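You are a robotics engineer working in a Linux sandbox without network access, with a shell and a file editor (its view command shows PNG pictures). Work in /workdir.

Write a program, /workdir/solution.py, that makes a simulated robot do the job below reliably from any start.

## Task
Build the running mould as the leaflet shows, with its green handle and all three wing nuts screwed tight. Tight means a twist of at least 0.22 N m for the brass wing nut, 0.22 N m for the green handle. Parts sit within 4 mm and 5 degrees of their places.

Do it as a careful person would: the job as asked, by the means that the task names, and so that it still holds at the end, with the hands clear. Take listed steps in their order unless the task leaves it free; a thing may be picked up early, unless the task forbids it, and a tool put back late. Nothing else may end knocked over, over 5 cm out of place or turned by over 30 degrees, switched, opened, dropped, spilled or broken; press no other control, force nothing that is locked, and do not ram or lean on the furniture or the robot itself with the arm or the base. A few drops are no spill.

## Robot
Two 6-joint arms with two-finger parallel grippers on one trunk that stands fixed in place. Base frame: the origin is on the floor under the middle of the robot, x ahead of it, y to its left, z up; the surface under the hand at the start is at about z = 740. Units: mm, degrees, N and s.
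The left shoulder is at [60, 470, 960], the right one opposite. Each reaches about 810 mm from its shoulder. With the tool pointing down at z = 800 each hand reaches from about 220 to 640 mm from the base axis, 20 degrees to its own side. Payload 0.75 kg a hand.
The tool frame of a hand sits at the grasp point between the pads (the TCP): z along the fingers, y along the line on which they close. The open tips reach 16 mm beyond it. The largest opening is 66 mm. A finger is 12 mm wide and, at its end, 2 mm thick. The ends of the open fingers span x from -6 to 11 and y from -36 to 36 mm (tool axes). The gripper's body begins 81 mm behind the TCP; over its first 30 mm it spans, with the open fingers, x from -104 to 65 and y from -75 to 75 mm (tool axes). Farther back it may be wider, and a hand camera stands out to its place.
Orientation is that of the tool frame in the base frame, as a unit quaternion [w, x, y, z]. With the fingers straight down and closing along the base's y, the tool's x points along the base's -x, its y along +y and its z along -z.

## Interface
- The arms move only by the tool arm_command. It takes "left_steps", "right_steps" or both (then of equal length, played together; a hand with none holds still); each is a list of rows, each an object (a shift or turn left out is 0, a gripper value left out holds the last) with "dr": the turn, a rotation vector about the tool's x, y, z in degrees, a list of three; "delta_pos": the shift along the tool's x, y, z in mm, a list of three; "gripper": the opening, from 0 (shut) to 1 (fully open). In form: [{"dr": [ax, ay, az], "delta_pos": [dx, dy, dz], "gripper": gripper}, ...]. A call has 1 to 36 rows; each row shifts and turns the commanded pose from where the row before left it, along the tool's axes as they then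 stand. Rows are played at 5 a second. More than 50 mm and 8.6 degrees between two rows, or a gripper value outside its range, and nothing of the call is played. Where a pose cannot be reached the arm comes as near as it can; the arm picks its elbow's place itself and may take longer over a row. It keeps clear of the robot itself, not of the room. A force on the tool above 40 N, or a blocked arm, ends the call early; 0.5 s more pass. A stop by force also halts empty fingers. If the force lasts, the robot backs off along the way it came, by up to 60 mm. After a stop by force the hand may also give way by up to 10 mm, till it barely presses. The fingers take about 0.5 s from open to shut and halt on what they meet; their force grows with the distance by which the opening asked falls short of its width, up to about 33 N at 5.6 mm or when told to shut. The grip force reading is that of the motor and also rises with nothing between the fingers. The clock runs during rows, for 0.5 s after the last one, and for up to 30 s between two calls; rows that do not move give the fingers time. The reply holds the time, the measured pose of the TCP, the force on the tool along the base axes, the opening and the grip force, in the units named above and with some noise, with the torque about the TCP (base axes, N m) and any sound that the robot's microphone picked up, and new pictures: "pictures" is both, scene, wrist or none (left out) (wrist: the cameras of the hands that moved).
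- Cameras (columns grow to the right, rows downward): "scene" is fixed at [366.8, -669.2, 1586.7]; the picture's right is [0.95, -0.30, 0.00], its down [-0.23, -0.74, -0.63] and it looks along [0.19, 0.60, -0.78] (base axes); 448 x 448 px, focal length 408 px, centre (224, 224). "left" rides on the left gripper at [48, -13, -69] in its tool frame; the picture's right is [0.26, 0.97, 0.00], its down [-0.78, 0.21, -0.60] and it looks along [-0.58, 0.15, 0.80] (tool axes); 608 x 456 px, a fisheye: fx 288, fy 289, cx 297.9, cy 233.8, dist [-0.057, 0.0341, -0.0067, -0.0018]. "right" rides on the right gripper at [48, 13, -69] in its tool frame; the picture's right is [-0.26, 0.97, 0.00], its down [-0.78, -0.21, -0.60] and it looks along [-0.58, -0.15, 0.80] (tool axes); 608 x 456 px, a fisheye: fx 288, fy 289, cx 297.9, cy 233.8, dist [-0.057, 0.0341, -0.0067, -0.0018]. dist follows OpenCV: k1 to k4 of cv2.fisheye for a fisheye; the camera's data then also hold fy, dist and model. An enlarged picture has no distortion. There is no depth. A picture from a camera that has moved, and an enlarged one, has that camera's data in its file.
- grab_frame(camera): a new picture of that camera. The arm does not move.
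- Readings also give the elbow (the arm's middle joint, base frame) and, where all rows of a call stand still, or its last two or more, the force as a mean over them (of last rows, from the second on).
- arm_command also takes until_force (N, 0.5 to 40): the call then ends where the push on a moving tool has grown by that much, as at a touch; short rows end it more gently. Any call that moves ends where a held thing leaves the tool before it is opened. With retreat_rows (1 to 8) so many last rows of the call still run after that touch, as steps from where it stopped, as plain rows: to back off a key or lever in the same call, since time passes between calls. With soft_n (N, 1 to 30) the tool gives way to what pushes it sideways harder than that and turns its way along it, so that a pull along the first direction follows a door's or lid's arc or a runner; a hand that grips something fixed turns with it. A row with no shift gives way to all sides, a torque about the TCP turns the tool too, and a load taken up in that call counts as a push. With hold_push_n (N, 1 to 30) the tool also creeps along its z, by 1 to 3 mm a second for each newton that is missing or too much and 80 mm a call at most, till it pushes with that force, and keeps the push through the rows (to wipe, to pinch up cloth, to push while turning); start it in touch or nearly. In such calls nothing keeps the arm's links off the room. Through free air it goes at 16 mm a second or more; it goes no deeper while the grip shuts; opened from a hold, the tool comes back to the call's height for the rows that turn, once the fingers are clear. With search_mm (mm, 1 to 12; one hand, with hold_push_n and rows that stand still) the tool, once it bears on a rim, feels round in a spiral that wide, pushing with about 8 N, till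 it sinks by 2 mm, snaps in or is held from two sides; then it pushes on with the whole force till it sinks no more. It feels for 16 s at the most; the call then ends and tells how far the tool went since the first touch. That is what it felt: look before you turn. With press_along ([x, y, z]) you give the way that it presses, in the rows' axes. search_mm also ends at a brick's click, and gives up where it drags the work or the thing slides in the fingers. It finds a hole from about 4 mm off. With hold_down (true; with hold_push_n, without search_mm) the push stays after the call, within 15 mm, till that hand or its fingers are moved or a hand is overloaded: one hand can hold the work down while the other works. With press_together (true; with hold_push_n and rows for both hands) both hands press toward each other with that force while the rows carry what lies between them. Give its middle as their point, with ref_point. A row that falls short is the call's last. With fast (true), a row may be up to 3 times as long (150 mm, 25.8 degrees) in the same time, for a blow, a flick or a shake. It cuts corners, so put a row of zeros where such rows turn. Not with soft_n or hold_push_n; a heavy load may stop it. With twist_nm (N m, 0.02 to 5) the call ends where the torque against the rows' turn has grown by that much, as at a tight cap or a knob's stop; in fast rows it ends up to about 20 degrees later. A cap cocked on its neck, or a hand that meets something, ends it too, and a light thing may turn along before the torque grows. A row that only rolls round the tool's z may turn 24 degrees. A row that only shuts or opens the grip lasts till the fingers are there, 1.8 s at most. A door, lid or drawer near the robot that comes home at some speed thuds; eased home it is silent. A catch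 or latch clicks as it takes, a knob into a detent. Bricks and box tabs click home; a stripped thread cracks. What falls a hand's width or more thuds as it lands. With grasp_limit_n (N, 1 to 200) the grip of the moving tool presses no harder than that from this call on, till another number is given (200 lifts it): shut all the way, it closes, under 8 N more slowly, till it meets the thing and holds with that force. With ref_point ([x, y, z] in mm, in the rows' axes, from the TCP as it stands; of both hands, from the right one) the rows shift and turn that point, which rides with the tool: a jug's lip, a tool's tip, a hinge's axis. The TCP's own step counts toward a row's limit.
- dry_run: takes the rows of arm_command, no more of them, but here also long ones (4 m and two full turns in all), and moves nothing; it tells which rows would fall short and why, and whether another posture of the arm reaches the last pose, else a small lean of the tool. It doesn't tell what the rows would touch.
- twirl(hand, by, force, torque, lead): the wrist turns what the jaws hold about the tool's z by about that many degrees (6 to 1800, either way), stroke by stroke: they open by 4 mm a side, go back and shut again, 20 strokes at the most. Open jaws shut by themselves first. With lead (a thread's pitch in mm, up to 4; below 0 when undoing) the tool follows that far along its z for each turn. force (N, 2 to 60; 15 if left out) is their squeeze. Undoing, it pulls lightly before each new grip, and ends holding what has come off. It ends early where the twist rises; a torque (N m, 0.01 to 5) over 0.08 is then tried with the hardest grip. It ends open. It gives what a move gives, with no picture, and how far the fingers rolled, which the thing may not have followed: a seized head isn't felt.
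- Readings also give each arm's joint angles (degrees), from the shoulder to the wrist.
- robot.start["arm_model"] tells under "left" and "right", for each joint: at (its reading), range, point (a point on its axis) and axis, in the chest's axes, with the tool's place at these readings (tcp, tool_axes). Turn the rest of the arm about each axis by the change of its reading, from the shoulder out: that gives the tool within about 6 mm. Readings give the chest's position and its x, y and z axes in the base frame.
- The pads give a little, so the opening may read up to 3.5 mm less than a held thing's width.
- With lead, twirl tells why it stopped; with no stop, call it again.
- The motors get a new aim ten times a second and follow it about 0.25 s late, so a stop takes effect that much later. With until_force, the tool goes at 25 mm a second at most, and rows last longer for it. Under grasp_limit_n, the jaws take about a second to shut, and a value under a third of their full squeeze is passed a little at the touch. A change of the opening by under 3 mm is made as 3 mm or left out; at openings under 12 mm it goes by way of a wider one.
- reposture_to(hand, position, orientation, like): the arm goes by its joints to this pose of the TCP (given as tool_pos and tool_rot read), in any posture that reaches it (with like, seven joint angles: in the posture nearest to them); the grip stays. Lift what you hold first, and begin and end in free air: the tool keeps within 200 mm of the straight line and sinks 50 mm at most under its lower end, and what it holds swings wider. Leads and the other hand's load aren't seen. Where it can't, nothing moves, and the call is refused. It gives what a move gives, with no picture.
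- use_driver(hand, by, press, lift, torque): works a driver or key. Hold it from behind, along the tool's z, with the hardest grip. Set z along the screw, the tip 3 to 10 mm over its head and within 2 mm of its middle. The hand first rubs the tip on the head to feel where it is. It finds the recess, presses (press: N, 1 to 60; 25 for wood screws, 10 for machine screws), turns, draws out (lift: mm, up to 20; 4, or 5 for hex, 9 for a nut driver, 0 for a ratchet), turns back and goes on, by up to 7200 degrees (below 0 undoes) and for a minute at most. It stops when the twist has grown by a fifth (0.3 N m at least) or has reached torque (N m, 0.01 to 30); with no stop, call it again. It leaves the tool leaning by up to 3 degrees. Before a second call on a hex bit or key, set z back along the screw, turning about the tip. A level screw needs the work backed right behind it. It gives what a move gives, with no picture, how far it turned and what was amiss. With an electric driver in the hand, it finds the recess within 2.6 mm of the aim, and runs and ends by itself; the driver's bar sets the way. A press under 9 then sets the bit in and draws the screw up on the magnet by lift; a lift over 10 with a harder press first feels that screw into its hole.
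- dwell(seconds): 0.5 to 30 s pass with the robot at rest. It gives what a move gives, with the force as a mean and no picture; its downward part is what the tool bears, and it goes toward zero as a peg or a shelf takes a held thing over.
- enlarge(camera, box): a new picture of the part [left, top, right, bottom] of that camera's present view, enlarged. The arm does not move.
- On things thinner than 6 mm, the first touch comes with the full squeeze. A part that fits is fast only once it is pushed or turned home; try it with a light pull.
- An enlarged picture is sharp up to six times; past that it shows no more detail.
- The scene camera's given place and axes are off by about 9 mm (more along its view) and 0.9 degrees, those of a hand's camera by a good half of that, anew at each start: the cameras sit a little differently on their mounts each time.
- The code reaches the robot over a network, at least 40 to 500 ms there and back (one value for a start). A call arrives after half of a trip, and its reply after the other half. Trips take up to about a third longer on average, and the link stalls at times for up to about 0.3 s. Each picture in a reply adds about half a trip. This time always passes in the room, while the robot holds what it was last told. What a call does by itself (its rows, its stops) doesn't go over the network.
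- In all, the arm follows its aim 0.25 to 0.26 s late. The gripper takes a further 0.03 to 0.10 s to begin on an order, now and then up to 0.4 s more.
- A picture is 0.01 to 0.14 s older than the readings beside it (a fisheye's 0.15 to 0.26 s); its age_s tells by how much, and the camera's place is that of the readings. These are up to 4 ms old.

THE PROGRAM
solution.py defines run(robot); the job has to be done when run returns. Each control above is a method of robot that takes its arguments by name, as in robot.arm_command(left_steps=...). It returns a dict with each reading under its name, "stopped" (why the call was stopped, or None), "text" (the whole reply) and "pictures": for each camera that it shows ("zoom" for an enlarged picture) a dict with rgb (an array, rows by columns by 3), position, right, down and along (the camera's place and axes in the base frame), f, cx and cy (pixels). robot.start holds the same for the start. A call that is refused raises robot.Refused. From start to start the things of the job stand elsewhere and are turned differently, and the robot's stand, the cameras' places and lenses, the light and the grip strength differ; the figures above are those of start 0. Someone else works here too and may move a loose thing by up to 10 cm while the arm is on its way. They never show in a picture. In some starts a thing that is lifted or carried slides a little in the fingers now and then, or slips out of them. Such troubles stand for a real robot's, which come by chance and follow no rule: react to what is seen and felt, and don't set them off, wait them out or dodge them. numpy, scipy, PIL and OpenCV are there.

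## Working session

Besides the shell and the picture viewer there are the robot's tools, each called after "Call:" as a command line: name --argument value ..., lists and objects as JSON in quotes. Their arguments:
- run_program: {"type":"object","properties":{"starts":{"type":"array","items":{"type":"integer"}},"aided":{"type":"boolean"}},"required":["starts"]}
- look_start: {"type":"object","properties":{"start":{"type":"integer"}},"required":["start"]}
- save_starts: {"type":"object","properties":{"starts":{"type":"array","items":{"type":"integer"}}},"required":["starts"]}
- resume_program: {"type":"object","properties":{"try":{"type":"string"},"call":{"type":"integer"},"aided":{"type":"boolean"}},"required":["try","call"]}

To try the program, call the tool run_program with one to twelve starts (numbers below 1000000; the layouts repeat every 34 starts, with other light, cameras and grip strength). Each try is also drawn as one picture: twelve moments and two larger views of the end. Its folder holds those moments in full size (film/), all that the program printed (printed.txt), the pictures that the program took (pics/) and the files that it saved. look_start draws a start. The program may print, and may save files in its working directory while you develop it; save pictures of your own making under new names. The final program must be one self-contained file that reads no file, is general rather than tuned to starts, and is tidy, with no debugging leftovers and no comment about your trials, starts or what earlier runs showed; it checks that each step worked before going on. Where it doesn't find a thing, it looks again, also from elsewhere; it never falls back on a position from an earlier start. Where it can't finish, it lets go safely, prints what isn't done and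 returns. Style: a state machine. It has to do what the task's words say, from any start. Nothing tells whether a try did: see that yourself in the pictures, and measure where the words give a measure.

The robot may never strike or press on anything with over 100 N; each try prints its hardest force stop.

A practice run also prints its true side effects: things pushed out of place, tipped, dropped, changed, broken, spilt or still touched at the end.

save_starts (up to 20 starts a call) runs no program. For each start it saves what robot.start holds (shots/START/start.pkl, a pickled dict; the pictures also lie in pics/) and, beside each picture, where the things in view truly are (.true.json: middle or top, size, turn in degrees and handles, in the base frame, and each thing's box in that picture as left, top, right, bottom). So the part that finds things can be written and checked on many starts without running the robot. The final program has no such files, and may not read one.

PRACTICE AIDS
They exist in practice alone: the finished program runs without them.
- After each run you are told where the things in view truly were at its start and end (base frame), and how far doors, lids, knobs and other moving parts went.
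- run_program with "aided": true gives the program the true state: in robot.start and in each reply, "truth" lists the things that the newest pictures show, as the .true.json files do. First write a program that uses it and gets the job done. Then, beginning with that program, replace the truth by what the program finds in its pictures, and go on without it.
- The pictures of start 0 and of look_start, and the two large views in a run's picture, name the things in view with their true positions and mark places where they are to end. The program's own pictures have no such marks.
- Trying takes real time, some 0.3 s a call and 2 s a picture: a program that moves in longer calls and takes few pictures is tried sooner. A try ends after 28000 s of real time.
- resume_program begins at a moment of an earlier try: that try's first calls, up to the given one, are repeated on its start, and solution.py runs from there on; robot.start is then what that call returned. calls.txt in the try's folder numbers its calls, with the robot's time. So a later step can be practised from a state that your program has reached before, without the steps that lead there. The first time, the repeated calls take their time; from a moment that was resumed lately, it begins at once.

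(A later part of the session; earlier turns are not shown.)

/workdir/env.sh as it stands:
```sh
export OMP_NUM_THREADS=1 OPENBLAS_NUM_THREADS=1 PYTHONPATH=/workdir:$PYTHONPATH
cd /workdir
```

```bash
. /workdir/env.sh; cd /workdir; cat src/p3_vision.py src/p4_arms.py
```

```text
# ---------------------------------------------------------------- pictures and fitting

class Body:
    """A shape at a pose; once it is mounted, it moves with its base."""

    def __init__(self, name, shape, T):
        self.name, self.shape, self.base, self.seat = name, shape, None, T

    @property
    def T(self):
        return self.seat if self.base is None else self.base.T @ self.seat

    @T.setter
    def T(self, T):
        self.seat = T if self.base is None else inv(self.base.T) @ T

    def mount(self, base):
        T, self.base = self.T, base
        self.T = T

    @property
    def centre(self):
        return apply(self.T, self.shape.centre)

    def at(self, T):
        return Body(self.name, self.shape, T)


class View:
    """A picture, the pose of its camera, and the parts of the robot that may be in its way."""

    def __init__(self, picture, T, blinds=()):
        self.rgb, self.T, self.blinds = picture['rgb'], T, list(blinds)
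        self.focal = np.array([picture['f'], picture.get('fy', picture['f'])])
        self.middle = np.array([picture['cx'], picture['cy']]) - 0.5
        self.lens = picture.get('dist')
        self.size = np.array(self.rgb.shape[1::-1])
        self.cache = {}

    @property
    def centre(self):
        return self.T[:3, 3]

    def _stretch(self, angle):
        k, a = self.lens, np.minimum(angle * angle, 1.8)
        return 1 + a * (k[0] + a * (k[1] + a * (k[2] + a * k[3])))

    def project(self, points):
        local = (points - self.T[:3, 3]) @ self.T[:3, :3]
        if self.lens is None:
            return local[..., :2] / np.maximum(local[..., 2:], 1e-3) * self.focal + self.middle
        off = np.maximum(norm(local[..., :2]), 1e-9)
        angle = np.arctan2(off, local[..., 2])
        return local[..., :2] * (angle * self._stretch(angle) / off)[..., None] * self.focal + self.middle

    def rays(self, pixels):
        flat = (pixels - self.middle) / self.focal
        if self.lens is None:
            local = unit(np.concatenate([flat, np.ones_like(flat[..., :1])], -1))
        else:
            angle = off = np.maximum(norm(flat), 1e-9)[..., None]
            for _ in range(5):
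                angle = off / self._stretch(angle)
            local = np.concatenate([flat / off * np.sin(angle), np.cos(angle)], -1)
        return local @ self.T[:3, :3].T

    def ground(self, pixels, z=BENCH):
        rays = self.rays(pixels)
        return self.centre + rays * (z - self.centre[2]) / np.minimum(rays[..., 2:], -1e-3)

    def shows(self, pixels, margin=3):
        inside = ((pixels >= margin) & (pixels < self.size - 1 - margin)).all(-1)
        if self.lens is not None:
            inside &= norm(pixels - self.middle) < IMAGE_CIRCLE - margin
        return inside

    def sees(self, points, bodies=()):
        """Which points lie in the picture with none of these bodies or the robot before them."""
        seen = self.shows(self.project(points))
        for body, grow in [(b, -0.2) for b in bodies] + [(b, 0.8) for b in self.blinds]:
            towards = body.centre - self.centre
            along = np.clip((points - self.centre) @ towards / norm(points - self.centre) ** 2, 0, 1)
            near = seen & (norm((points - self.centre) * along[:, None] - towards) < body.shape.radius + 2)
            if near.any():
                back = inv(body.T)
                seen[near] = ~body.shape.hides(apply(back, self.centre), apply(back, points[near]), grow)
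        return seen

    def smooth(self):
        if 'smooth' not in self.cache:
            self.cache['smooth'] = cv2.GaussianBlur(np.sqrt(self.rgb.astype(np.float32) + 8), (0, 0), 0.7)
        return self.cache['smooth']


IMAGE_CIRCLE = 292


def sample(image, pixels):
    """The image between its pixels; pixels has two leading axes."""
    return cv2.remap(image, pixels.astype(np.float32), None, cv2.INTER_LINEAR, borderMode=cv2.BORDER_REPLICATE)


def edge_points(view, body, bodies, spacing):
    """Points so many pixels apart on the body's visible edges: their edge, share along it and place."""
    edges = body.shape.contours(apply(inv(body.T), view.centre))
    whole = np.flatnonzero(np.isfinite(edges).all((1, 2)))
    ends = apply(body.T, edges[whole])
    lengths = norm(np.diff(unit(ends - view.centre), axis=1))[:, 0] * view.focal[0]
    run = np.concatenate([[0], np.cumsum(lengths)])
    at = np.arange(spacing / 2, run[-1], spacing)
    index = np.searchsorted(run, at) - 1
    share = (at - run[index]) / lengths[index]
    points = ends[index, 0] + share[:, None] * (ends[index, 1] - ends[index, 0])
    seen = view.sees(points, bodies)
    return whole[index[seen]], share[seen], edges[whole[index[seen]]]


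class Edges:
    """The steps of colour that a picture shows across a body's edges, up to reach pixels off."""

    def __init__(self, view, body, bodies, reach, spacing=5.0):
        self.view, self.body = view, body
        self.index, self.share, ends = edge_points(view, body, bodies, spacing)
        self.points = ends[:, 0] + self.share[:, None] * (ends[:, 1] - ends[:, 0])
        if not len(ends):
            return
        self.pixels = view.project(apply(body.T, self.points))
        along = unit(view.project(apply(body.T, self.points + 0.1 * unit(ends[:, 1] - ends[:, 0]))) - self.pixels)
        self.across = along[:, ::-1] * [1, -1]
        offsets = np.arange(-reach - 2, reach + 3)
        line = self.pixels[:, None] + self.across[:, None] * offsets[:, None]
        profile = sum(sample(view.smooth(), line + k * along[:, None]) for k in (-1.5, 0, 1.5)) / 3
        step = norm(profile[:, 2:] - profile[:, :-2])
        left, mid, right = step[:, :-2], step[:, 1:-1], step[:, 2:]
        peak = (mid >= left) & (mid > right) & view.shows(line[:, 2:-2])
        strength = np.where(peak, np.clip((mid - 0.22) / 0.6, 0, 1), 0)
        place = offsets[2:-2] + 0.5 * (right - left) / np.maximum(2 * mid - left - right, 1e-6)
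        best = np.argsort(-np.where(peak, mid, 0), 1)[:, :4]
        self.strength = np.take_along_axis(strength, best, 1)
        self.offset = np.take_along_axis(np.where(peak, place, 0), best, 1)

    def misses(self, width):
        """For each point: how far it lies from its likeliest step, and that step's weight."""
        moved = ((self.view.project(apply(self.body.T, self.points)) - self.pixels) * self.across).sum(1)
        miss = moved[:, None] - self.offset
        weight = self.strength / (1 + (miss / width) ** 2) ** 2
        best = weight.argmax(1)[:, None]
        return np.take_along_axis(miss, best, 1)[:, 0], np.take_along_axis(weight, best, 1)[:, 0]

    def slopes(self):
        """The points in the room, and how their misses grow as they move along its axes."""
        points = apply(self.body.T, self.points)
        pixels = self.view.project(points + 0.01 * np.vstack([np.zeros(3), np.eye(3)])[:, None])
        return points, ((pixels[1:] - pixels[0]) * self.across).sum(-1).T / 0.01


def nudge(thing, step):
    thing.T = shifted(turned(thing.T, rmat(step[3:]), thing.centre), step[:3])


def slack(shifts, turns, axes=np.eye(3), pivot=np.zeros(3)):
    """The weight of a guess that may be off by so much along and about these axes, at a pivot so far from its middle."""
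    carry = np.eye(6)
    carry[:3, 3:] = np.radians(np.cross(np.eye(3), pivot)).T
    return carry.T @ block_diag(*(axes @ np.diag(np.ones(3) / np.square(off)) @ axes.T for off in (shifts, turns))) @ carry


def fit(views, loose, fixed=(), reaches=(8, 4, 2), spacing=5.0):
    """Moves bodies till their edges lie on those in the pictures; loose maps each to its slack.

    Returns for each body the share of its edge points that found an edge, and their number.
    """
    bodies = sorted(loose, key=lambda body: body.base is None)
    seats = [body.seat for body in bodies]
    slot = {body: slice(6 * i, 6 * i + 6) for i, body in enumerate(bodies)}
    prior = block_diag(*(loose[body] for body in bodies))
    for reach in reaches:
        found = [Edges(view, body, bodies + list(fixed), reach, spacing) for view in views for body in bodies]
        found = [edges for edges in found if len(edges.points)]
        for width in (0.7 * reach, 0.45 * reach, 0.35 * reach):
            guesses = [body.at(body.T @ inv(body.seat) @ seat) for body, seat in zip(bodies, seats)]
            drift = np.concatenate([np.r_[b.centre - g.centre, rvec(b.T[:3, :3] @ g.T[:3, :3].T)] for b, g in zip(bodies, guesses)])
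            H, g = prior, prior @ drift
            for edges in found:
                miss, weight = edges.misses(width)
                points, slopes = edges.slopes()
                J = np.zeros((len(miss), len(prior)))
                for body in {edges.body, edges.body.base} & set(bodies):
                    J[:, slot[body]] = np.hstack([slopes, np.radians(np.cross(points - body.centre, slopes))])
                weight = weight / (0.7 + 0.3 * reach) ** 2
                H, g = H + J.T @ (J * weight[:, None]), g + J.T @ (weight * miss)
            step = -np.linalg.solve(H, g)
            for body in bodies:
                nudge(body, step[slot[body]])
    result = {}
    for body in bodies:
        weights = np.concatenate([edges.misses(1.5)[1] for edges in found if edges.body is body] + [[]])
        result[body] = float(weights.sum() / max(len(weights), 1)), len(weights)
    return result


# ---------------------------------------------------------------- arms

LIMITS = np.array([[-170, 170], [-100, 69.5], [4, 172], [-172, 172], [5, 124], [-172, 172]], float)
FRICTION, LOAD_FRICTION = np.array([0.26, 0.13, 0.13, 0.08, 0.07, 0.29]), 0.48
SOFTNESS = np.array([0, 0.107, 0.099, 0.4, 0.29, 0])
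MASSES = dict(slipper=0.22, stock=0.12, template=0.1, brace=0.04, nut=0.015, handle=0.02)
ERROR_SIZES = np.array([2.5] * 6 + [1.5, 1.5, 3, 0.5, 0.5] + [5] * 3 + [0.5] * 3)
UPPER_ARM, FOREARM, HAND = np.array([59.55, 0, 300]), 300.0, 199.7
OPEN, TIP, PAD_X, OUTREACH = 66.0, 16.0, 3.0, 70.0


def picture_pose(picture):
    axes = np.array([picture['right'], picture['down'], picture['along']]).T
    return pose(Rotation.from_matrix(axes).as_matrix(), picture['position'])


class Arm:
    """An arm's readings, what it was told, and the errors that lie between its readings and the room."""

    def __init__(self, name, start):
        self.name, self.side = name, 1 if name == 'right' else -1
        self.shoulder = np.array([60.0, -470 * self.side, 960])
        self.errors = np.zeros(len(ERROR_SIZES))
        self.picture = start['pictures'][name]
        self.mount = inv(self.reported(start)) @ picture_pose(self.picture)
        self.read(start)
        self.opening, self.adrift, self.push = OPEN, True, 0.0
        self.load = self.hold = self.grasp = self.sureness = self.illusion = None
        self.told(self.aim_for(self.q))

    def reported(self, reply):
        w, x, y, z = reply[self.name + '_tool_rot']
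        return pose(Rotation.from_quat([x, y, z, w]).as_matrix(), reply[self.name + '_tool_pos'])

    def read(self, reply):
        self.q = self.fused(np.delete(np.array(reply[self.name + '_joint angles'], float), 2), self.reported(reply))
        self.width, self.twist = reply[self.name + '_width'], reply[self.name + '_wrist_torque'][2]

    def fused(self, q, T):
        """Joint angles that agree best with these angles and this reported pose."""
        axes, points, reached = self.chain(q)
        J = np.vstack([np.radians(np.cross(axes, reached[:3, 3] - points)).T, axes.T])
        miss = np.r_[T[:3, 3] - reached[:3, 3], rvec(T[:3, :3] @ reached[:3, :3].T)]
        weight = np.repeat([0.1, 0.035], 3) ** -2.0
        return q + np.linalg.solve(J.T @ (J * weight[:, None]) + np.eye(6) / 0.03 ** 2, J.T @ (weight * miss))

    def chain(self, q):
        """The joints' axes, a point on each, and the tool's pose, as the robot reckons them."""
        waist = rz(self.side * q[0])
        elbow = self.shoulder + waist @ ry(q[1]) @ UPPER_ARM
        forearm = waist @ ry(q[1] + q[2])
        wrist = elbow + forearm[:, 2] * FOREARM
        rolled = forearm @ rz(self.side * q[3])
        R = rolled @ ry(q[4]) @ rz(self.side * q[5])
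        axes = [self.side * Z, waist[:, 1], waist[:, 1], self.side * forearm[:, 2], rolled[:, 1], self.side * R[:, 2]]
        return np.array(axes), np.array([self.shoulder] * 2 + [elbow] + [wrist] * 3), pose(R, wrist + R[:, 2] * HAND)

    def aim_for(self, q, way=0):
        """The aim that brings the soft joints to a posture against weight and friction, each moving this way."""
        axes, points, T = self.chain(q)
        weights = [(0.81, points[2], 2), (1.09, points[3], 3), (0.95, apply(T, [-27, 0, -80]), 6),
                   (-self.push / 9.81, apply(T, TIP * Z), 6)]
        if self.load:
            weights.append((MASSES[self.load.name], apply(T @ self.hold, self.load.shape.centre), 6))
        sag = SOFTNESS * sum(mass * (np.cross(place - points, 9.81e-3 * Z) * axes).sum(1) * (np.arange(6) < joints)
                             for mass, place, joints in weights)
        return q + sag + way * (FRICTION + LOAD_FRICTION * np.abs(sag))

    def told(self, aim):
        self.aim, self.sent = aim, self.chain(aim)[2]

    def row(self, aim):
        """The row that takes the arm's aim there; what the robot rounds off is made up in the next."""
        step = inv(self.sent) @ self.chain(aim)[2]
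        moving = np.r_[[(aim != self.aim)[:5].any()] * 5, (aim != self.aim).any()]
        shift, turn = np.split(np.r_[step[:3, 3].round(1), rvec(step).round(2)] * moving, 2)
        self.aim, self.sent = aim, self.sent @ pose(rmat(turn), shift)
        return dict(delta_pos=shift.tolist(), dr=turn.tolist(), gripper=self.opening / OPEN)

    def base(self):
        tilt = rmat([*self.errors[9:11], 0])
        return pose(tilt, self.shoulder + self.errors[6:9] - tilt @ self.shoulder)

    def tool(self, q=None):
        """Where the tool truly is at these readings."""
        return self.base() @ self.chain((self.q if q is None else q) + self.errors[:6])[2]

    def eye(self):
        """The camera's true pose in the tool frame."""
        return pose(rmat(self.errors[14:]), self.errors[11:14]) @ self.mount

    def camera(self, q=None):
        return self.tool(q) @ self.eye()

    def postures(self, poses):
        """The readings at which the tool truly has these poses; nan where it cannot get."""
        poses = inv(self.base()) @ poses
        wrist = poses[..., :3, 3] - HAND * poses[..., :3, 2] - self.shoulder
        waist, out, upper = np.arctan2(wrist[..., 1], wrist[..., 0]), norm(wrist[..., :2]), norm(UPPER_ARM)
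        cosine = (norm(wrist) ** 2 - upper ** 2 - FOREARM ** 2) / (2 * upper * FOREARM)
        bend = np.arccos(np.where((np.abs(cosine) <= 1) & (out > OUTREACH), cosine, np.nan))
        lean = np.arctan2(out, wrist[..., 2]) - np.arctan2(FOREARM * np.sin(bend), upper + FOREARM * np.cos(bend))
        cw, sw, cp, sp = np.cos(waist), np.sin(waist), np.cos(lean + bend), np.sin(lean + bend)
        forearm = np.stack([cw * cp, sw * cp, -sp, -sw, cw, 0 * cw, cw * sp, sw * sp, cp], -1).reshape(cw.shape + (3, 3))
        M, kink = forearm @ poses[..., :3, :3], np.arctan2(UPPER_ARM[0], UPPER_ARM[2])
        q = np.stack([self.side * waist, lean - kink, bend + kink, self.side * np.arctan2(M[..., 1, 2], M[..., 0, 2]),
                      np.arccos(np.clip(M[..., 2, 2], -1, 1)), self.side * np.arctan2(M[..., 2, 1], -M[..., 2, 0])], -1)
        q = (np.degrees(q) - self.errors[:6] + 180) % 360 - 180
        return np.where(((q > LIMITS[:, 0]) & (q < LIMITS[:, 1])).all(-1)[..., None], q, np.nan)

    def spared(self, goal):
        """A posture with the tool at the goal's place that spares the shoulder a small move, in which it would jerk."""
        stuck = self.q[1] - goal[1]
        if abs(stuck) > 0.5:
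            return goal
        axes, points, T = self.chain(goal)
        J = np.vstack([np.radians(np.cross(axes, T[:3, 3] - points)).T, 1.2 * axes.T])
        return goal + np.insert(np.linalg.lstsq(np.delete(J, 1, 1), -stuck * J[:, 1], rcond=None)[0], 1, stuck)

    def effort(self, a, b):
        """How many rows at full speed lie between two postures."""
        poses = [self.chain(q)[2] for q in np.linspace(a, b, 4)]
        return 3 * max(max(np.array(gap(A, B)) / [43, 7.4]) for A, B in zip(poses, poses[1:]))

    def bridge(self, a, b):
        """The aims that lead from aim a to aim b in steps that a row can take."""
        if (a[:5] == b[:5]).all():
            short = abs(a[5] - b[5]) < 23
        else:
            short = (np.array(gap(self.chain(a)[2], self.chain(b)[2])) < [49, 8.4]).all() and np.abs(a - b).max() < 25
        return [b] if short else self.bridge(a, (a + b) / 2) + self.bridge((a + b) / 2, b)

    def raised(self, q, rise):
        """A posture like q with the hand about so much higher."""
        points, T = self.chain(q)[1:]
        lean = np.degrees(np.clip(BENCH + 300 - T[2, 3], 0, rise) / max(norm((points[3] - self.shoulder)[:2]), 250))
        return np.clip(q + [0, -lean, 0, 0, lean * np.cos(np.radians(q[3])), 0], LIMITS[:, 0], LIMITS[:, 1])

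    def hand(self, T=None, width=None, whole=True):
        shape = hand_shape(round(self.width if width is None else width), whole)
        return Body(self.name, shape, self.tool() if T is None else T)

    def limbs(self, q=None):
        """Points along the arm, each the middle of a ball of radius LIMB."""
        points, T = self.chain((self.q if q is None else q) + self.errors[:6])[1:]
        return apply(self.base(), np.vstack([np.linspace(points[1], points[2], 7), np.linspace(points[2], points[3], 9)[1:],
                                             points[3] + 40 * T[:3, 2]]))


LIMB = 42.0


# ---------------------------------------------------------------- calibration on the bench's texture

MAP_STEP, MAP_CORNER, MAP_SIZE = 1.25, np.array([150.0, -800.0]), (600, 1280)


def disc(size):
    return cv2.getStructuringElement(cv2.MORPH_ELLIPSE, (size, size))


def bench_pixels(view):
    """The picture's log brightness, and where it shows the bare bench."""
    red, green, blue = np.moveaxis(np.log(cv2.GaussianBlur(view.rgb.astype(np.float32), (0, 0), 0.8) + 4), 2, 0)
    teal, cool = (green + blue) / 2 - red, blue - green
    core = (teal > 0.3) & (green > 3.55) & (cool > -0.2)
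    if core.sum() < 500:
        return red, np.zeros_like(core)
    usual_teal, usual_cool = np.median(teal[core]), np.median(cool[core])
    core = (teal > 0.4 * usual_teal) & (green > 3.55) & (cool > usual_cool - 0.25)
    bench = cv2.morphologyEx(cv2.morphologyEx(core.astype(np.uint8), cv2.MORPH_OPEN, disc(3)), cv2.MORPH_CLOSE, disc(11))
    other = ((teal < -0.1) | (cool < usual_cool - 0.35) | (green < 3.4)).astype(np.uint8)
    return red, cv2.erode(bench & ~cv2.morphologyEx(other, cv2.MORPH_OPEN, disc(2)), disc(7)) > 0


def bench_map(view):
    """The bench's fine texture as this view shows it from above, and where it shows it."""
    cells = (np.moveaxis(np.mgrid[:MAP_SIZE[0]:4, :MAP_SIZE[1]:4], 0, 2) + 1.5) * MAP_STEP + MAP_CORNER
    points = np.insert(cells, 2, BENCH, 2)
    blur = norm(points - view.centre) ** 2 / (view.centre[2] - BENCH) / view.focal[0]
    coarse = np.dstack([view.project(points), blur]).astype(np.float32)
    fine = cv2.resize(coarse, MAP_SIZE[::-1], interpolation=cv2.INTER_LINEAR)
    brightness, bench = bench_pixels(view)
    shown = cv2.remap(bench.astype(np.float32), fine[..., :2].copy(), None, cv2.INTER_NEAREST) * (fine[..., 2] < 3.2)
    texture = sample(np.ascontiguousarray(brightness), fine[..., :2]) * shown
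    near, wide = (cv2.GaussianBlur(texture, (0, 0), s) / (cv2.GaussianBlur(shown, (0, 0), s) + 1e-4) for s in (1, 7))
    return (near - wide) * shown, shown


def matching_spots(first, second, reach, half=14, stride=22):
    """Pairs of places on two maps of the bench that show the same spot."""
    size, rim = 2 * half + 1, half + reach
    usable = (cv2.blur(first[1], (size, size)) > 0.93) & (cv2.blur(second[1], (size, size)) > (0.93 if reach < 10 else 0.5))
    pairs = []
    for i, j in np.argwhere(usable[rim:-rim:stride, rim:-rim:stride]) * stride + rim:
        likeness = cv2.matchTemplate(second[0][i - rim:i + rim + 1, j - rim:j + rim + 1],
                                     first[0][i - half:i + half + 1, j - half:j + half + 1], cv2.TM_CCOEFF_NORMED)
        a, b = np.unravel_index(likeness.argmax(), likeness.shape)
        if not 0.6 < likeness[a, b] < 0.9999 or min(a, b) == 0 or max(a, b) == 2 * reach:
            continue
        c = likeness[a - 1:a + 2, b - 1:b + 2]
        twist = (c[2, 2] + c[0, 0] - c[2, 0] - c[0, 2]) / 4
        bend = -np.array([[c[2, 1] + c[0, 1] - 2 * c[1, 1], twist], [twist, c[1, 2] + c[1, 0] - 2 * c[1, 1]]])
        if np.linalg.eigvalsh(bend)[0] > 0.015:
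            shift = np.linalg.solve(bend, [c[2, 1] - c[0, 1], c[1, 2] - c[1, 0]]) / 2 + [a - reach, b - reach]
            pairs.append([[i, j], shift + [i, j]])
    if len(pairs) < 8:
        return None
    pairs = np.array(pairs) * MAP_STEP + MAP_CORNER
    agree = cv2.findHomography(pairs[:, 0], pairs[:, 1], cv2.RANSAC, 1.0 if reach < 10 else 2.0)[1].ravel() > 0
    return np.insert(pairs[agree], 2, BENCH, 2) if agree.sum() >= 8 else None


def ground_slopes(view, pixels):
    """Where pixels lie on the bench, and how these places move with the view's six degrees of freedom."""
    points = view.ground(pixels)
    ray = points - view.centre
    moves = np.concatenate([np.broadcast_to(np.eye(3), (len(ray), 3, 3)), np.radians(np.cross(np.eye(3), ray[:, None]))], 1)
    return points[:, :2], (moves[..., :2] - moves[..., 2:] * (ray[:, :2] / ray[:, 2:])[:, None]).transpose(0, 2, 1)


def difference(A, B):
    return np.r_[A[:3, 3] - B[:3, 3], rvec(A[:3, :3] @ B[:3, :3].T)]


def adjust(arms, views, matches, width):
    """One step of the bundle adjustment of the views' poses and the arms' errors; returns the misses."""
    count, first = len(ERROR_SIZES), 6 * len(views)
    H, g, misses = np.zeros((first + 2 * count,) * 2), np.zeros(first + 2 * count), []

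    def add(slots, J, miss, weight):
        H[np.ix_(slots, slots)] += J.T @ (J * weight[:, None])
        g[slots] += J.T @ (weight * miss)

    for i, j, *pixels in matches:
        (here, A), (there, B) = ground_slopes(views[i], pixels[0]), ground_slopes(views[j], pixels[1])
        misses.append(norm(here - there))
        add(np.r_[6 * i:6 * i + 6, 6 * j:6 * j + 6], np.concatenate([A, -B], 2).reshape(-1, 12), (here - there).ravel(),
            np.repeat(2 / (1 + (misses[-1] / width) ** 2), 2))
    for k, arm in enumerate(arms):
        slots, errors = first + count * k + np.arange(count), arm.errors
        add(slots, np.eye(count), errors, ERROR_SIZES ** -2.0)
        for i, view in enumerate(views):
            if view.arm is arm:
                expected, slopes = arm.camera(view.q), []
                for step in 0.01 * np.eye(count):
                    arm.errors = errors + step
                    slopes.append(difference(expected, arm.camera(view.q)) / 0.01)
                arm.errors, miss = errors, difference(view.T, expected) / VIEW_SLACK
                add(np.r_[6 * i:6 * i + 6, slots], np.hstack([np.eye(6), np.transpose(slopes)]) / VIEW_SLACK[:, None], miss,
                    np.full(6, 1 / (1 + miss @ miss / 100)))
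    step = -np.linalg.solve(H, g)
    for i, view in enumerate(views):
        nudge(view, step[6 * i:6 * i + 6])
    for k, arm in enumerate(arms):
        arm.errors = arm.errors + step[first + count * k:][:count]
    return np.concatenate(misses)


VIEW_SLACK = np.repeat([0.3, 0.08], 3)


def calibrate(arms, views):
    """Finds the arms' errors from the bench's texture; tells whether the views then agree."""
    for reach in (52, 36, 12, 4):
        maps = [bench_map(view) for view in views]
        shown = np.array([m[1][::16, ::16].ravel() for m in maps])
        overlap = shown @ shown.T * (1 - np.eye(len(views)))
        across = overlap * [[a.arm is not b.arm for a in views] for b in views]
        pairs = {tuple(sorted((i, j))) for table, most in ((overlap, 5), (across, 2))
                 for i, row in enumerate(table) for j in np.argsort(-row)[:most] if row[j] > 20}
        spots = {(i, j): matching_spots(maps[i], maps[j], reach) for i, j in pairs}
        matches = [(i, j, views[i].project(s[:, 0]), views[j].project(s[:, 1])) for (i, j), s in spots.items() if s is not None]
        if not matches:
            return False
        for width in (reach, reach / 2, reach / 4, 2, 1):
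            misses = adjust(arms, views, matches, width)
    for view in views:
        view.blinds = [view.arm.hand(view.T @ inv(view.arm.eye()), view.width, False)]
    linked = {k for match in matches for k in match[:2]}
    return np.median(misses) < 0.5 and len(linked) > 0.7 * len(views)
```

```bash
. /workdir/env.sh; cd /workdir; cat src/p5_motion.py src/p6_finding.py
```

```text
# ---------------------------------------------------------------- moving about

PARK = np.array([-30, -35, 120, 0, 90, 0.0])
SURVEY = np.array([[-13, -14, 129, -21, 51, -59], [-6, -12, 127, -20, 54, -106], [-5, 18, 94, -23, 56, -52],
                   [41, 24, 92, -63, 80, -106], [42, 43, 61, -53, 98, -128], [56, 45, 51, -42, 54, -128],
                   [33, 28, 76, -24, 52, -148], [36, 17, 106, 65, 56, 9], [55, 10, 99, -9, 79, 41],
                   [15, 17, 82, 6, 64, 149], [-12, 10, 108, 55, 35, 133]], float)
FAR = 40.0
TRUNK = Body('trunk', Shape().block((0, 187), (-900, 900), (700, 847)).done(2000), np.eye(4))


class Setback(Exception):
    """A move that did not work; the state machine looks again and tries once more."""


class Stopped(Setback):
    """The robot has ended a move early."""


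class Lost(Setback):
    """A part is not where it was taken to be."""

    def __init__(self, body, why):
        super().__init__(f'the {body.name} {why}')
        self.body = body


def separation(a, b):
    """How far two bodies are apart, up to FAR; below 0 where they meet."""
    least = FAR
    if norm(a.centre - b.centre) < a.shape.radius + b.shape.radius + FAR:
        for one, other in ((a, b), (b, a)):
            points = apply(inv(other.T) @ one.T, one.shape.skin)
            points = points[(np.abs(points - other.shape.centre) < other.shape.half + FAR).all(1)]
            if len(points):
                least = min(least, float(other.shape.distance(points).min()))
    return least


def limb_gap(limbs, body):
    if norm(limbs - body.centre).min() > body.shape.radius + LIMB + FAR:
        return FAR
    return float(body.shape.distance(apply(inv(body.T), limbs)).min() - LIMB)


def arm_gap(arm, q, moving, other, their_q):
    """How near an arm and the bodies that move with it come to the other arm."""
    limbs, theirs, their_hand = arm.limbs(q), other.limbs(their_q), other.hand(other.tool(their_q))
    return min(norm(limbs[:, None] - theirs).min() - 2 * LIMB, limb_gap(limbs, their_hand),
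               *(min(limb_gap(theirs, body), separation(body, their_hand)) for body in moving))


def room(arm, q, moving, bodies):
    """How near an arm and the bodies that move with it come to the robot's trunk and to these bodies on the bench."""
    limbs = arm.limbs(q)
    least = min(limbs[:, 2].min() - LIMB - BENCH, *(separation(part, TRUNK) for part in moving))
    for body in bodies:
        least = min(least, *(separation(part, body) for part in moving), limb_gap(limbs, body))
    return float(least)


def lowest(body):
    return float(apply(body.T, body.shape.corners)[:, 2].min() - BENCH)


class Rig:
    """Both arms and the things on the bench: moves that keep clear of them, and pictures."""

    def __init__(self, robot):
        self.robot = robot
        self.arms = [Arm(name, robot.start) for name in ('left', 'right')]
        self.bodies, self.reserved, self.bench = [], [], None
        self.failures = collections.Counter()
        self.random = np.random.default_rng(0)

    def other(self, arm):
        return self.arms[arm is self.arms[0]]

    def others(self, *bodies):
        return [body for body in self.bodies if body not in bodies]

    def named(self, name):
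        return [body for body in self.bodies if body.name == name]

    def call(self, control, **arguments):
        try:
            reply = getattr(self.robot, control)(**arguments)
        except self.robot.Refused as refusal:
            raise Setback(f'{control} was refused: {refusal}') from refusal
        if 'left_tool_pos' in reply:
            for arm in self.arms:
                arm.read(reply)
                if arm.load:
                    arm.load.T = arm.tool() @ arm.hold
        return reply

    def dropped(self, arm):
        """The setback of a load that has gone; till it is found, it is taken to lie right below."""
        body, arm.load = arm.load, None
        body.T = shifted(body.T, -lowest(body) * Z)
        return Lost(body, 'has slipped out of the fingers')

    def play(self, arm, aims, **options):
        """Sends the arm's aim through these joint angles, one row each."""
        aims = [aim for a, b in zip([arm.aim] + aims, aims) for aim in arm.bridge(a, b)]
        for first in range(0, len(aims), 36):
            adrift, arm.adrift = arm.adrift, True
            try:
                reply = self.call('arm_command', **{arm.name + '_steps': [arm.row(aim) for aim in aims[first:first + 36]]}, **options)
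                if arm.load and 'left the tool' in (reply['stopped'] or ''):
                    raise self.dropped(arm)
                if reply['stopped'] or 'out of reach' in reply['text']:
                    raise Stopped(f'the {arm.name} arm was stopped: {reply["stopped"] or "out of reach"}')
            except Setback:
                arm.told(arm.aim_for(arm.q))
                raise
            arm.adrift = adrift
        return reply

    def follow(self, arm, path, pace=1.0, relax=True):
        """Leads the readings through these postures, at this share of the full speed.

        Relaxed, the arm ends with no strain on its joints' friction, so that it stays where it is.
        """
        aims, start = [], arm.q
        for goal in path:
            count = int(np.ceil(arm.effort(start, goal) / pace))
            way = np.clip((goal - start) / 0.06, -1, 1)
            shares = np.linspace(0, 1, max(count, 1) + 1)[1:]
            if goal is path[-1] and count > 1:
                shares = np.r_[shares[:-1], 1 - 0.45 / count, 1 - 0.12 / count, 1]
            aims += [arm.aim_for(q, way) for q in start + shares[:, None] * (goal - start)]
            start = goal
        return self.play(arm, aims + aims[-1:] + [aims[-1], arm.aim_for(start)] * relax)

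    def resume(self, arm):
        """Tells the arm its aim anew, as after a stop; it has to stand in free air."""
        arm.told(arm.aim_for(arm.q))
        self.call('reposture_to', hand=arm.name, position=arm.sent[:3, 3].tolist(), like=np.insert(arm.aim, 2, 0).tolist(),
                  orientation=Rotation.from_matrix(arm.sent[:3, :3]).as_quat()[[3, 0, 1, 2]].tolist())
        arm.adrift = False

    def posture(self, arm, T):
        q = arm.postures(T)
        if np.isnan(q).any():
            raise Setback(f'the {arm.name} arm cannot reach {T[:3, 3].round()}')
        return q

    def line(self, arm, T, speed=60.0):
        """Moves the tool straight to a pose at so many mm a second."""
        start = arm.tool()
        count = int(max(np.array(gap(start, T)) / [15, 6])) + 1
        path = [self.posture(arm, blend(start, T, share)) for share in np.linspace(0, 1, count + 1)[1:]]
        if np.abs(np.diff([arm.q] + path, axis=0)).max() > 60:
            raise Setback(f'the {arm.name} wrist would have to flip')
        return self.follow(arm, path, speed / 225)

    def settle(self, arm, T, within=0.8, tries=5, tips=circle(15, 3, 10)):
        """Corrects the aim till these points of the tool stand where they are at T; tells the miss."""
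        goal = self.posture(arm, T)
        for attempt in range(tries + 1):
            miss = norm((apply(arm.tool(), tips) - apply(T, tips)) * [1, 1, 0.6]).max()
            if miss < within or attempt == tries:
                return miss
            self.follow(arm, [arm.spared(goal)], 0.2)

    def view(self, arm):
        picture = self.call('grab_frame', camera=arm.name)['pictures'][arm.name]
        view = View(picture, arm.camera(), [arm.hand(whole=False), self.other(arm).hand()])
        view.arm, view.q, view.width = arm, arm.q, arm.width
        return view

    def clearance(self, arm, q):
        """How near the arm and its load come to the bench, the things on it and the other arm."""
        T, other = arm.tool(q), self.other(arm)
        moving = [arm.hand(T)] + ([arm.load.at(T @ arm.hold)] if arm.load else [])
        return min(room(arm, q, moving, self.others(arm.load)), *map(lowest, moving), arm_gap(arm, q, moving, other, other.q))

    def passable(self, arm, path, ends, margin):
        """Whether a path keeps the margin, or near its ends no less than they have."""
        counts = [int(3 * arm.effort(a, b)) + 2 for a, b in zip(path, path[1:])]
        steps = np.vstack([np.linspace(a, b, n)[1:] for a, b, n in zip(path, path[1:], counts)])
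        if min((ry(q[1]) @ (UPPER_ARM + ry(q[2]) @ Z * FOREARM))[0] for q in steps) < OUTREACH - 20:
            return False
        for index in self.random.permutation(len(steps) - 1):
            needed = min(margin, ends[0] + 2 * index - 1, ends[1] + 2 * (len(steps) - index - 2) - 1)
            if self.clearance(arm, steps[index]) < needed:
                return False
        return True

    def route(self, arm, goal):
        """Postures that lead to the goal over and round everything."""
        ends = self.clearance(arm, arm.q), self.clearance(arm, goal)
        for margin in (30, 15):
            for attempt in range(40):
                rise = (0, 50, 100, 170)[attempt % 4]
                via = [arm.raised(arm.q, rise), arm.raised(goal, rise)] if rise else []
                if attempt >= 4:
                    middle = (arm.q + goal) / 2 + self.random.normal(size=6) * [10, 0, 0, 20, 20, 30]
                    middle[1:3] += self.random.uniform(0, 0.8, 2) * (PARK - middle)[1:3]
                    via.insert(len(via) // 2, np.clip(middle, LIMITS[:, 0] + 10, LIMITS[:, 1] - 10))
                if self.passable(arm, [arm.q] + via + [goal], ends, margin):
                    return via + [goal]
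        raise Setback(f'no free way for the {arm.name} arm')

    def go(self, arm, goal):
        if arm.adrift and self.clearance(arm, arm.q) > 10:
            self.resume(arm)
        if np.abs(goal - arm.q).max() > 1.5:
            self.follow(arm, self.route(arm, goal), 0.7 if arm.load else 1.0)

    def grip(self, arm, opening, **options):
        arm.opening = float(np.clip(opening, 0, OPEN))
        self.play(arm, [arm.aim] * 3, **options)

    def survey(self, vary=0.0):
        """Pictures of the whole bench from high above it, in postures varied by so many degrees."""
        views = []
        for arm in self.arms:
            self.go(arm, PARK)
        for arm in [arm for arm in self.arms if not arm.load]:
            for q in SURVEY:
                self.follow(arm, [q + vary * self.random.uniform(-1, 1, 6) * [0.5, 0, 0, 1, 1, 2]])
                self.play(arm, [arm.aim] * 2)
                views.append(self.view(arm))
            self.follow(arm, [PARK])
        return views


# ---------------------------------------------------------------- finding things

WORK_AREA = np.array([[170.0, -680.0], [830.0, 680.0]])
LEAFLET_AREA = np.array([[600.0, -450.0], [1000.0, 450.0]])
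ON_BENCH = slack([10, 10, 0.08], [0.15, 0.15, 15])
SLACKS = dict(template=slack([10, 10, 6], [8, 8, 15]), nut=slack([10, 10, 1], [4, 4, 15]), handle=slack([10, 10, 1], [4, 4, 15]))
LIES = dict(
    slipper=[(np.eye(3), 0)], rest=[(np.eye(3), 0)], leaflet=[(np.eye(3), 0)],
    stock=[(np.eye(3), 0), (ry(90), 0), (ry(-90), 0)],
    brace=[(np.eye(3), 0), (rx(90), 0)],
    nut=[(rx(90), -0.5), (np.eye(3), 0)],
    handle=[(rx(77), 0), (np.eye(3), 0), (rx(180), 0)],
    template=[(ry(roll), 0) for roll in (-69, 90, 180, -25, 0, 25, 55, 125, -45, -90, -125)]
    + [(rx(pitch), 0) for pitch in (-13, -7, 7, 13)] + [(np.eye(3), 12), (ry(-75), 8), (ry(-59), 0)])


def ramp(value, low, high):
    return np.clip((value - low) / (high - low), 0, 1)


def colours(view):
    """For each kind of thing, how much each pixel looks like it; the bench's colour is the measure."""
    if 'colours' not in view.cache:
        light = np.log(cv2.GaussianBlur(view.rgb.astype(np.float32), (0, 0), 0.7) + 6)
        bench = bench_pixels(view)[1]
        red, green, blue = np.moveaxis(light - (np.median(light[bench], 0) if bench.sum() > 2000 else np.log([66, 108, 115])), 2, 0)
        warm, yellow = (red - green).astype(np.float32), (green - blue).astype(np.float32)
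        brace = ramp(warm - yellow, 0.6, 0.76)
        stock = ramp(yellow - warm, -0.48, -0.38) * ramp(yellow, 0.18, 0.28) * ramp(warm, 0.45, 0.6) * ramp(green, -0.7, -0.4)
        wood = ramp(warm, 0.55, 0.65) * ramp(yellow, 0.08, 0.16) * (1 - brace) * (1 - 0.7 * stock)
        nut = ramp(yellow - 0.5 * warm, 0.02, 0.2) * ramp(warm, 0.25, 0.45)
        found = dict(
            brace=brace, stock=stock, slipper=wood, rest=wood, nut=nut,
            handle=ramp(yellow, 0.15, 0.27) * ramp(warm, 0.5, 0.35),
            template=np.maximum(ramp(warm, 0.3, 0.48), ramp(warm - green, 0.4, 0.6)) * ramp(yellow, 0.17, 0.1)
            * ramp(warm, 0.72, 0.6) * ramp(green, -0.9, -0.6),
            leaflet=ramp(warm, 0.35, 0.5) * ramp(green, 0, 0.3),
            bench=ramp(warm, 0.45, 0.25) * ramp(yellow, 0.2, 0.1) * ramp(warm - green, 0.6, 0.4))
        view.cache['colours'] = {name: (255 * image).astype(np.uint8) for name, image in found.items()}
    return view.cache['colours']


def open_pixels(view, bodies):
    """Where a picture shows the room with neither the robot nor these bodies in the way."""
    pixels = np.moveaxis(np.mgrid[2:view.size[1]:4, 2:view.size[0]:4][::-1], 0, 2) - 0.5
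    ends = view.centre + 900 * view.rays(pixels).reshape(-1, 3)
    free = view.sees(ends, bodies).reshape(pixels.shape[:2]).astype(np.uint8)
    return cv2.resize(cv2.erode(free, disc(3)), tuple(view.size), interpolation=cv2.INTER_NEAREST)


def bench_outline(views):
    """The corners of the bench top, as far as the views show it."""
    shown = sum(bench_map(view)[1] for view in views) > 1.5
    shown = cv2.morphologyEx(shown.astype(np.uint8), cv2.MORPH_OPEN, disc(15))
    corners = cv2.convexHull(np.argwhere(shown).astype(np.int32))[:, 0] * MAP_STEP + MAP_CORNER
    return Shape().solid(np.vstack([np.insert(corners, 2, z, 1) for z in (0, 2000)])).done(500)


def colour_volume(views, name, corner, cells, step, known):
    """For each cell of a grid: the share of the views that show the thing's colour there, not the bench."""
    flat = (np.moveaxis(np.indices(cells[:2] + (1,)), 0, 3)[:, :, 0] * step + corner).astype(np.float32)
    shown, against = np.zeros((2,) + cells, np.float32)
    for view in views:
        evidence = np.dstack([colours(view)[name], colours(view)['bench']]) * open_pixels(view, known)[..., None]
        for level in range(cells[2]):
            points = flat[::2, ::2] + level * step * Z
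            coarse = np.dstack([view.project(points), ramp(norm(points - view.centre), 800, 300) / 255]).astype(np.float32)
            fine = cv2.warpAffine(coarse, np.eye(2, 3) * 2, cells[1::-1], borderMode=cv2.BORDER_REPLICATE)
            seen = cv2.remap(evidence, fine[..., :2].copy(), None, cv2.INTER_LINEAR)
            shown[..., level] += fine[..., 2] * seen[..., 0]
            against[..., level] += fine[..., 2] * seen[..., 1]
    return shown / (shown + 2 * against + 0.1 + 0.03 * len(views))


@functools.cache
def probes(name):
    """Points within a thing's shape, and points just outside it."""
    shape = SHAPES[name]
    rim = np.clip(shape.radius / 6, 4, 12)
    points = shape.centre + np.random.default_rng(0).uniform(-1, 1, (40000, 3)) * (shape.half + 2 * rim)
    if name == 'leaflet':
        points = points[(points[:, 2] > 0) & (points[:, 2] < 20) & (points[:, 1] < -50)]
    distance = shape.distance(points)
    return points[distance < 0][:120], points[(distance > 0.6 * rim) & (distance < 1.4 * rim)][:120]


def resting(shape, R, place, lift=0.0):
    """The pose of a shape that is turned by R and lies on the bench with its middle over a place."""
    p = np.append(place[:2], 0) - R @ shape.centre
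    return pose(R, [p[0], p[1], BENCH + lift - (shape.corners @ R[2]).min()])


def guesses(views, name, region, bench, known, most):
    """The poses on the bench that best match where the thing's colour is seen."""
    shape, (inner, outer) = SHAPES[name], probes(name)
    step = 3.0 if shape.radius < 40 else 4.0
    tall = max(apply(resting(shape, R, Z, lift), inner)[:, 2].max() - BENCH for R, lift in LIES[name])
    corner = np.append(region[0] - shape.radius - 20, BENCH + 1.5)
    cells = tuple(np.ceil(np.append(region[1] + shape.radius + 20 - corner[:2], tall + 14) / step).astype(int) + 1)
    volume = colour_volume(views, name, corner, cells, step, known)
    span = int(min(shape.radius / 2, 100 if name == 'leaflet' else 30) / step)
    near = cv2.dilate(cv2.blur(volume.max(2), (3, 3)), disc(2 * span + 1))
    places = np.argwhere(near[::2, ::2] > 0.25) * 2
    spots = np.insert(places * step + corner[:2], 2, BENCH, 1)
    places = places[((spots[:, :2] >= region[0]) & (spots[:, :2] <= region[1])).all(1)
                    & (bench.distance(spots) < {'rest': -35, 'slipper': -25, 'leaflet': 100}.get(name, 0))]
    strides, volume, found = np.array([cells[1] * cells[2], cells[2], 1]), volume.ravel(), []
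    patches = places // (8 if name == 'template' else 2) @ [1000, 1]
    for (R, lift), yaw in itertools.product(LIES[name], range(0, 360, 24 if shape.radius < 40 else 5)):
        T, score = resting(shape, rz(yaw) @ R, np.zeros(2), lift), 0
        for points, weight in ((inner, 1), (outer, -0.6)):
            offsets = np.rint((apply(T, points) - [0, 0, corner[2]]) / step).astype(int)
            offsets = offsets[(offsets[:, 2] >= 0) & (offsets[:, 2] < cells[2])] @ strides
            score = score + weight * volume.take(places[:, :1] * strides[0] + places[:, 1:] * strides[1] + offsets, mode='clip').mean(1)
        order = np.argsort(-score)
        for index in order[np.sort(np.unique(patches[order], return_index=True)[1])[:12]]:
            found.append((score[index], shifted(T, np.append(places[index] * step + corner[:2], 0))))
    chosen = []
    for score, T in sorted(found, key=lambda f: -f[0]):
        if len(chosen) == most or score < 0.12:
            break
        apart = np.array([norm(apply(T, inner[:12]) - apply(other, inner[:12])).mean() for other in chosen])
        if (apart > 2.5 * step).all() and (apart < 1.5 * shape.radius).sum() < 10:
            chosen.append(T)
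    return chosen


def nearest_views(views, body, known, most):
    """The views that show most of a body, and largest."""
    points = apply(body.T, probes(body.name)[0][:30])
    worth = [view.sees(points, known).mean() / norm(view.centre - body.centre) for view in views]
    return [views[i] for i in np.argsort(worth)[::-1][:most] if worth[i] > 0]


def colour_share(views, body, known):
    """Of what the views show where the body is taken to be: the share that has its colour."""
    points, shares = apply(body.T, probes(body.name)[0]), []
    for view in views:
        column, row = np.rint(view.project(points[view.sees(points, known)])).astype(int).T
        shares.append((colours(view)[body.name][row, column] + 255.0 - colours(view)['bench'][row, column]) / 510)
    return float(np.concatenate(shares + [[0]]).mean())


def refine(views, body, known, reaches=(8, 4, 2), loose=None):
    """Fits the body to the views; returns how well they agree with it, from 0 to 1."""
    edges, count = fit(views, {body: SLACKS.get(body.name, ON_BENCH) if loose is None else loose}, known, reaches)[body]
    return edges * count / (count + 3) * colour_share(views, body, known)


def find(views, name, region, bench, known, count=1):
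    """Up to count things of this name, apart from the known ones; the best first."""
    scored = []
    for T in guesses(views, name, region, bench, known, 30 if name == 'template' else 8 + 6 * count):
        body = Body(name, SHAPES[name], T)
        scored.append((refine(nearest_views(views, body, known, 4), body, known, (12, 8, 4, 2)), body))
    found = []
    for score, body in sorted(scored, key=lambda s: -s[0]):
        sure = sum(other.score > 0.6 for other in found) >= count
        if len(found) < count + 2 and not sure and score > 0.2 and not any(overlap(body, other) for other in found + known):
            body = polish(views, body, known)
            found += [] if any(overlap(body, other) for other in found + known) else [body]
    return sorted((body for body in found if body.score > 0.38), key=lambda body: -body.score)[:count]


def overlap(body, other):
    return (other.shape.distance(apply(inv(other.T) @ body.T, probes(body.name)[0])) < 0).mean() > 0.25


def polish(views, body, known, rounds=3):
    """The best fit among a body's pose and the poses that are easily mistaken for it."""
    views = nearest_views(views, body, known, 6)
    if body.shape.radius < 40:
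        pivot = apply(body.T, 31 * Z) if body.name == 'handle' else body.centre
        twins = [turned(body.T, rz(yaw), pivot) for yaw in range(0, 360, 45)]
    else:
        twins = [body.T] + [body.T @ pose(None, way * 6 * np.eye(3)[body.shape.half.argmax()]) for way in (-1, 1)]
        if body.name in ('rest', 'leaflet'):
            twins += [body.T @ pose(None, way * np.eye(3)[body.shape.half[:2].argmin()]) for way in (-21, -14, -7, 7, 14, 21)]
        if body.name == 'leaflet':
            twins += [body.T @ pose(None, way * X) for way in (-45, -30, -15, 15, 30, 45)]
        if body.name == 'slipper':
            twins += [turned(T, rz(180), body.centre) for T in twins]
        if body.name == 'template':
            twins += [turned(body.T, rmat(roll * body.T[:3, 1]), body.centre) for roll in (-10, 10)]
            twins += [body.T @ pose(rz(180), [0, y, 0]) for y in (137, 157, 177)]
    twins = [body.at(T) for T in twins]
    for twin in twins:
        twin.score = refine(views, twin, known, (5, 3, 2, 2))
    best = max(twins, key=lambda twin: twin.score)
    again = rounds > 1 and best.score < 0.6 and norm(best.centre - body.centre) > 4
    return polish(views, best, known, rounds - 1) if again else best
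```

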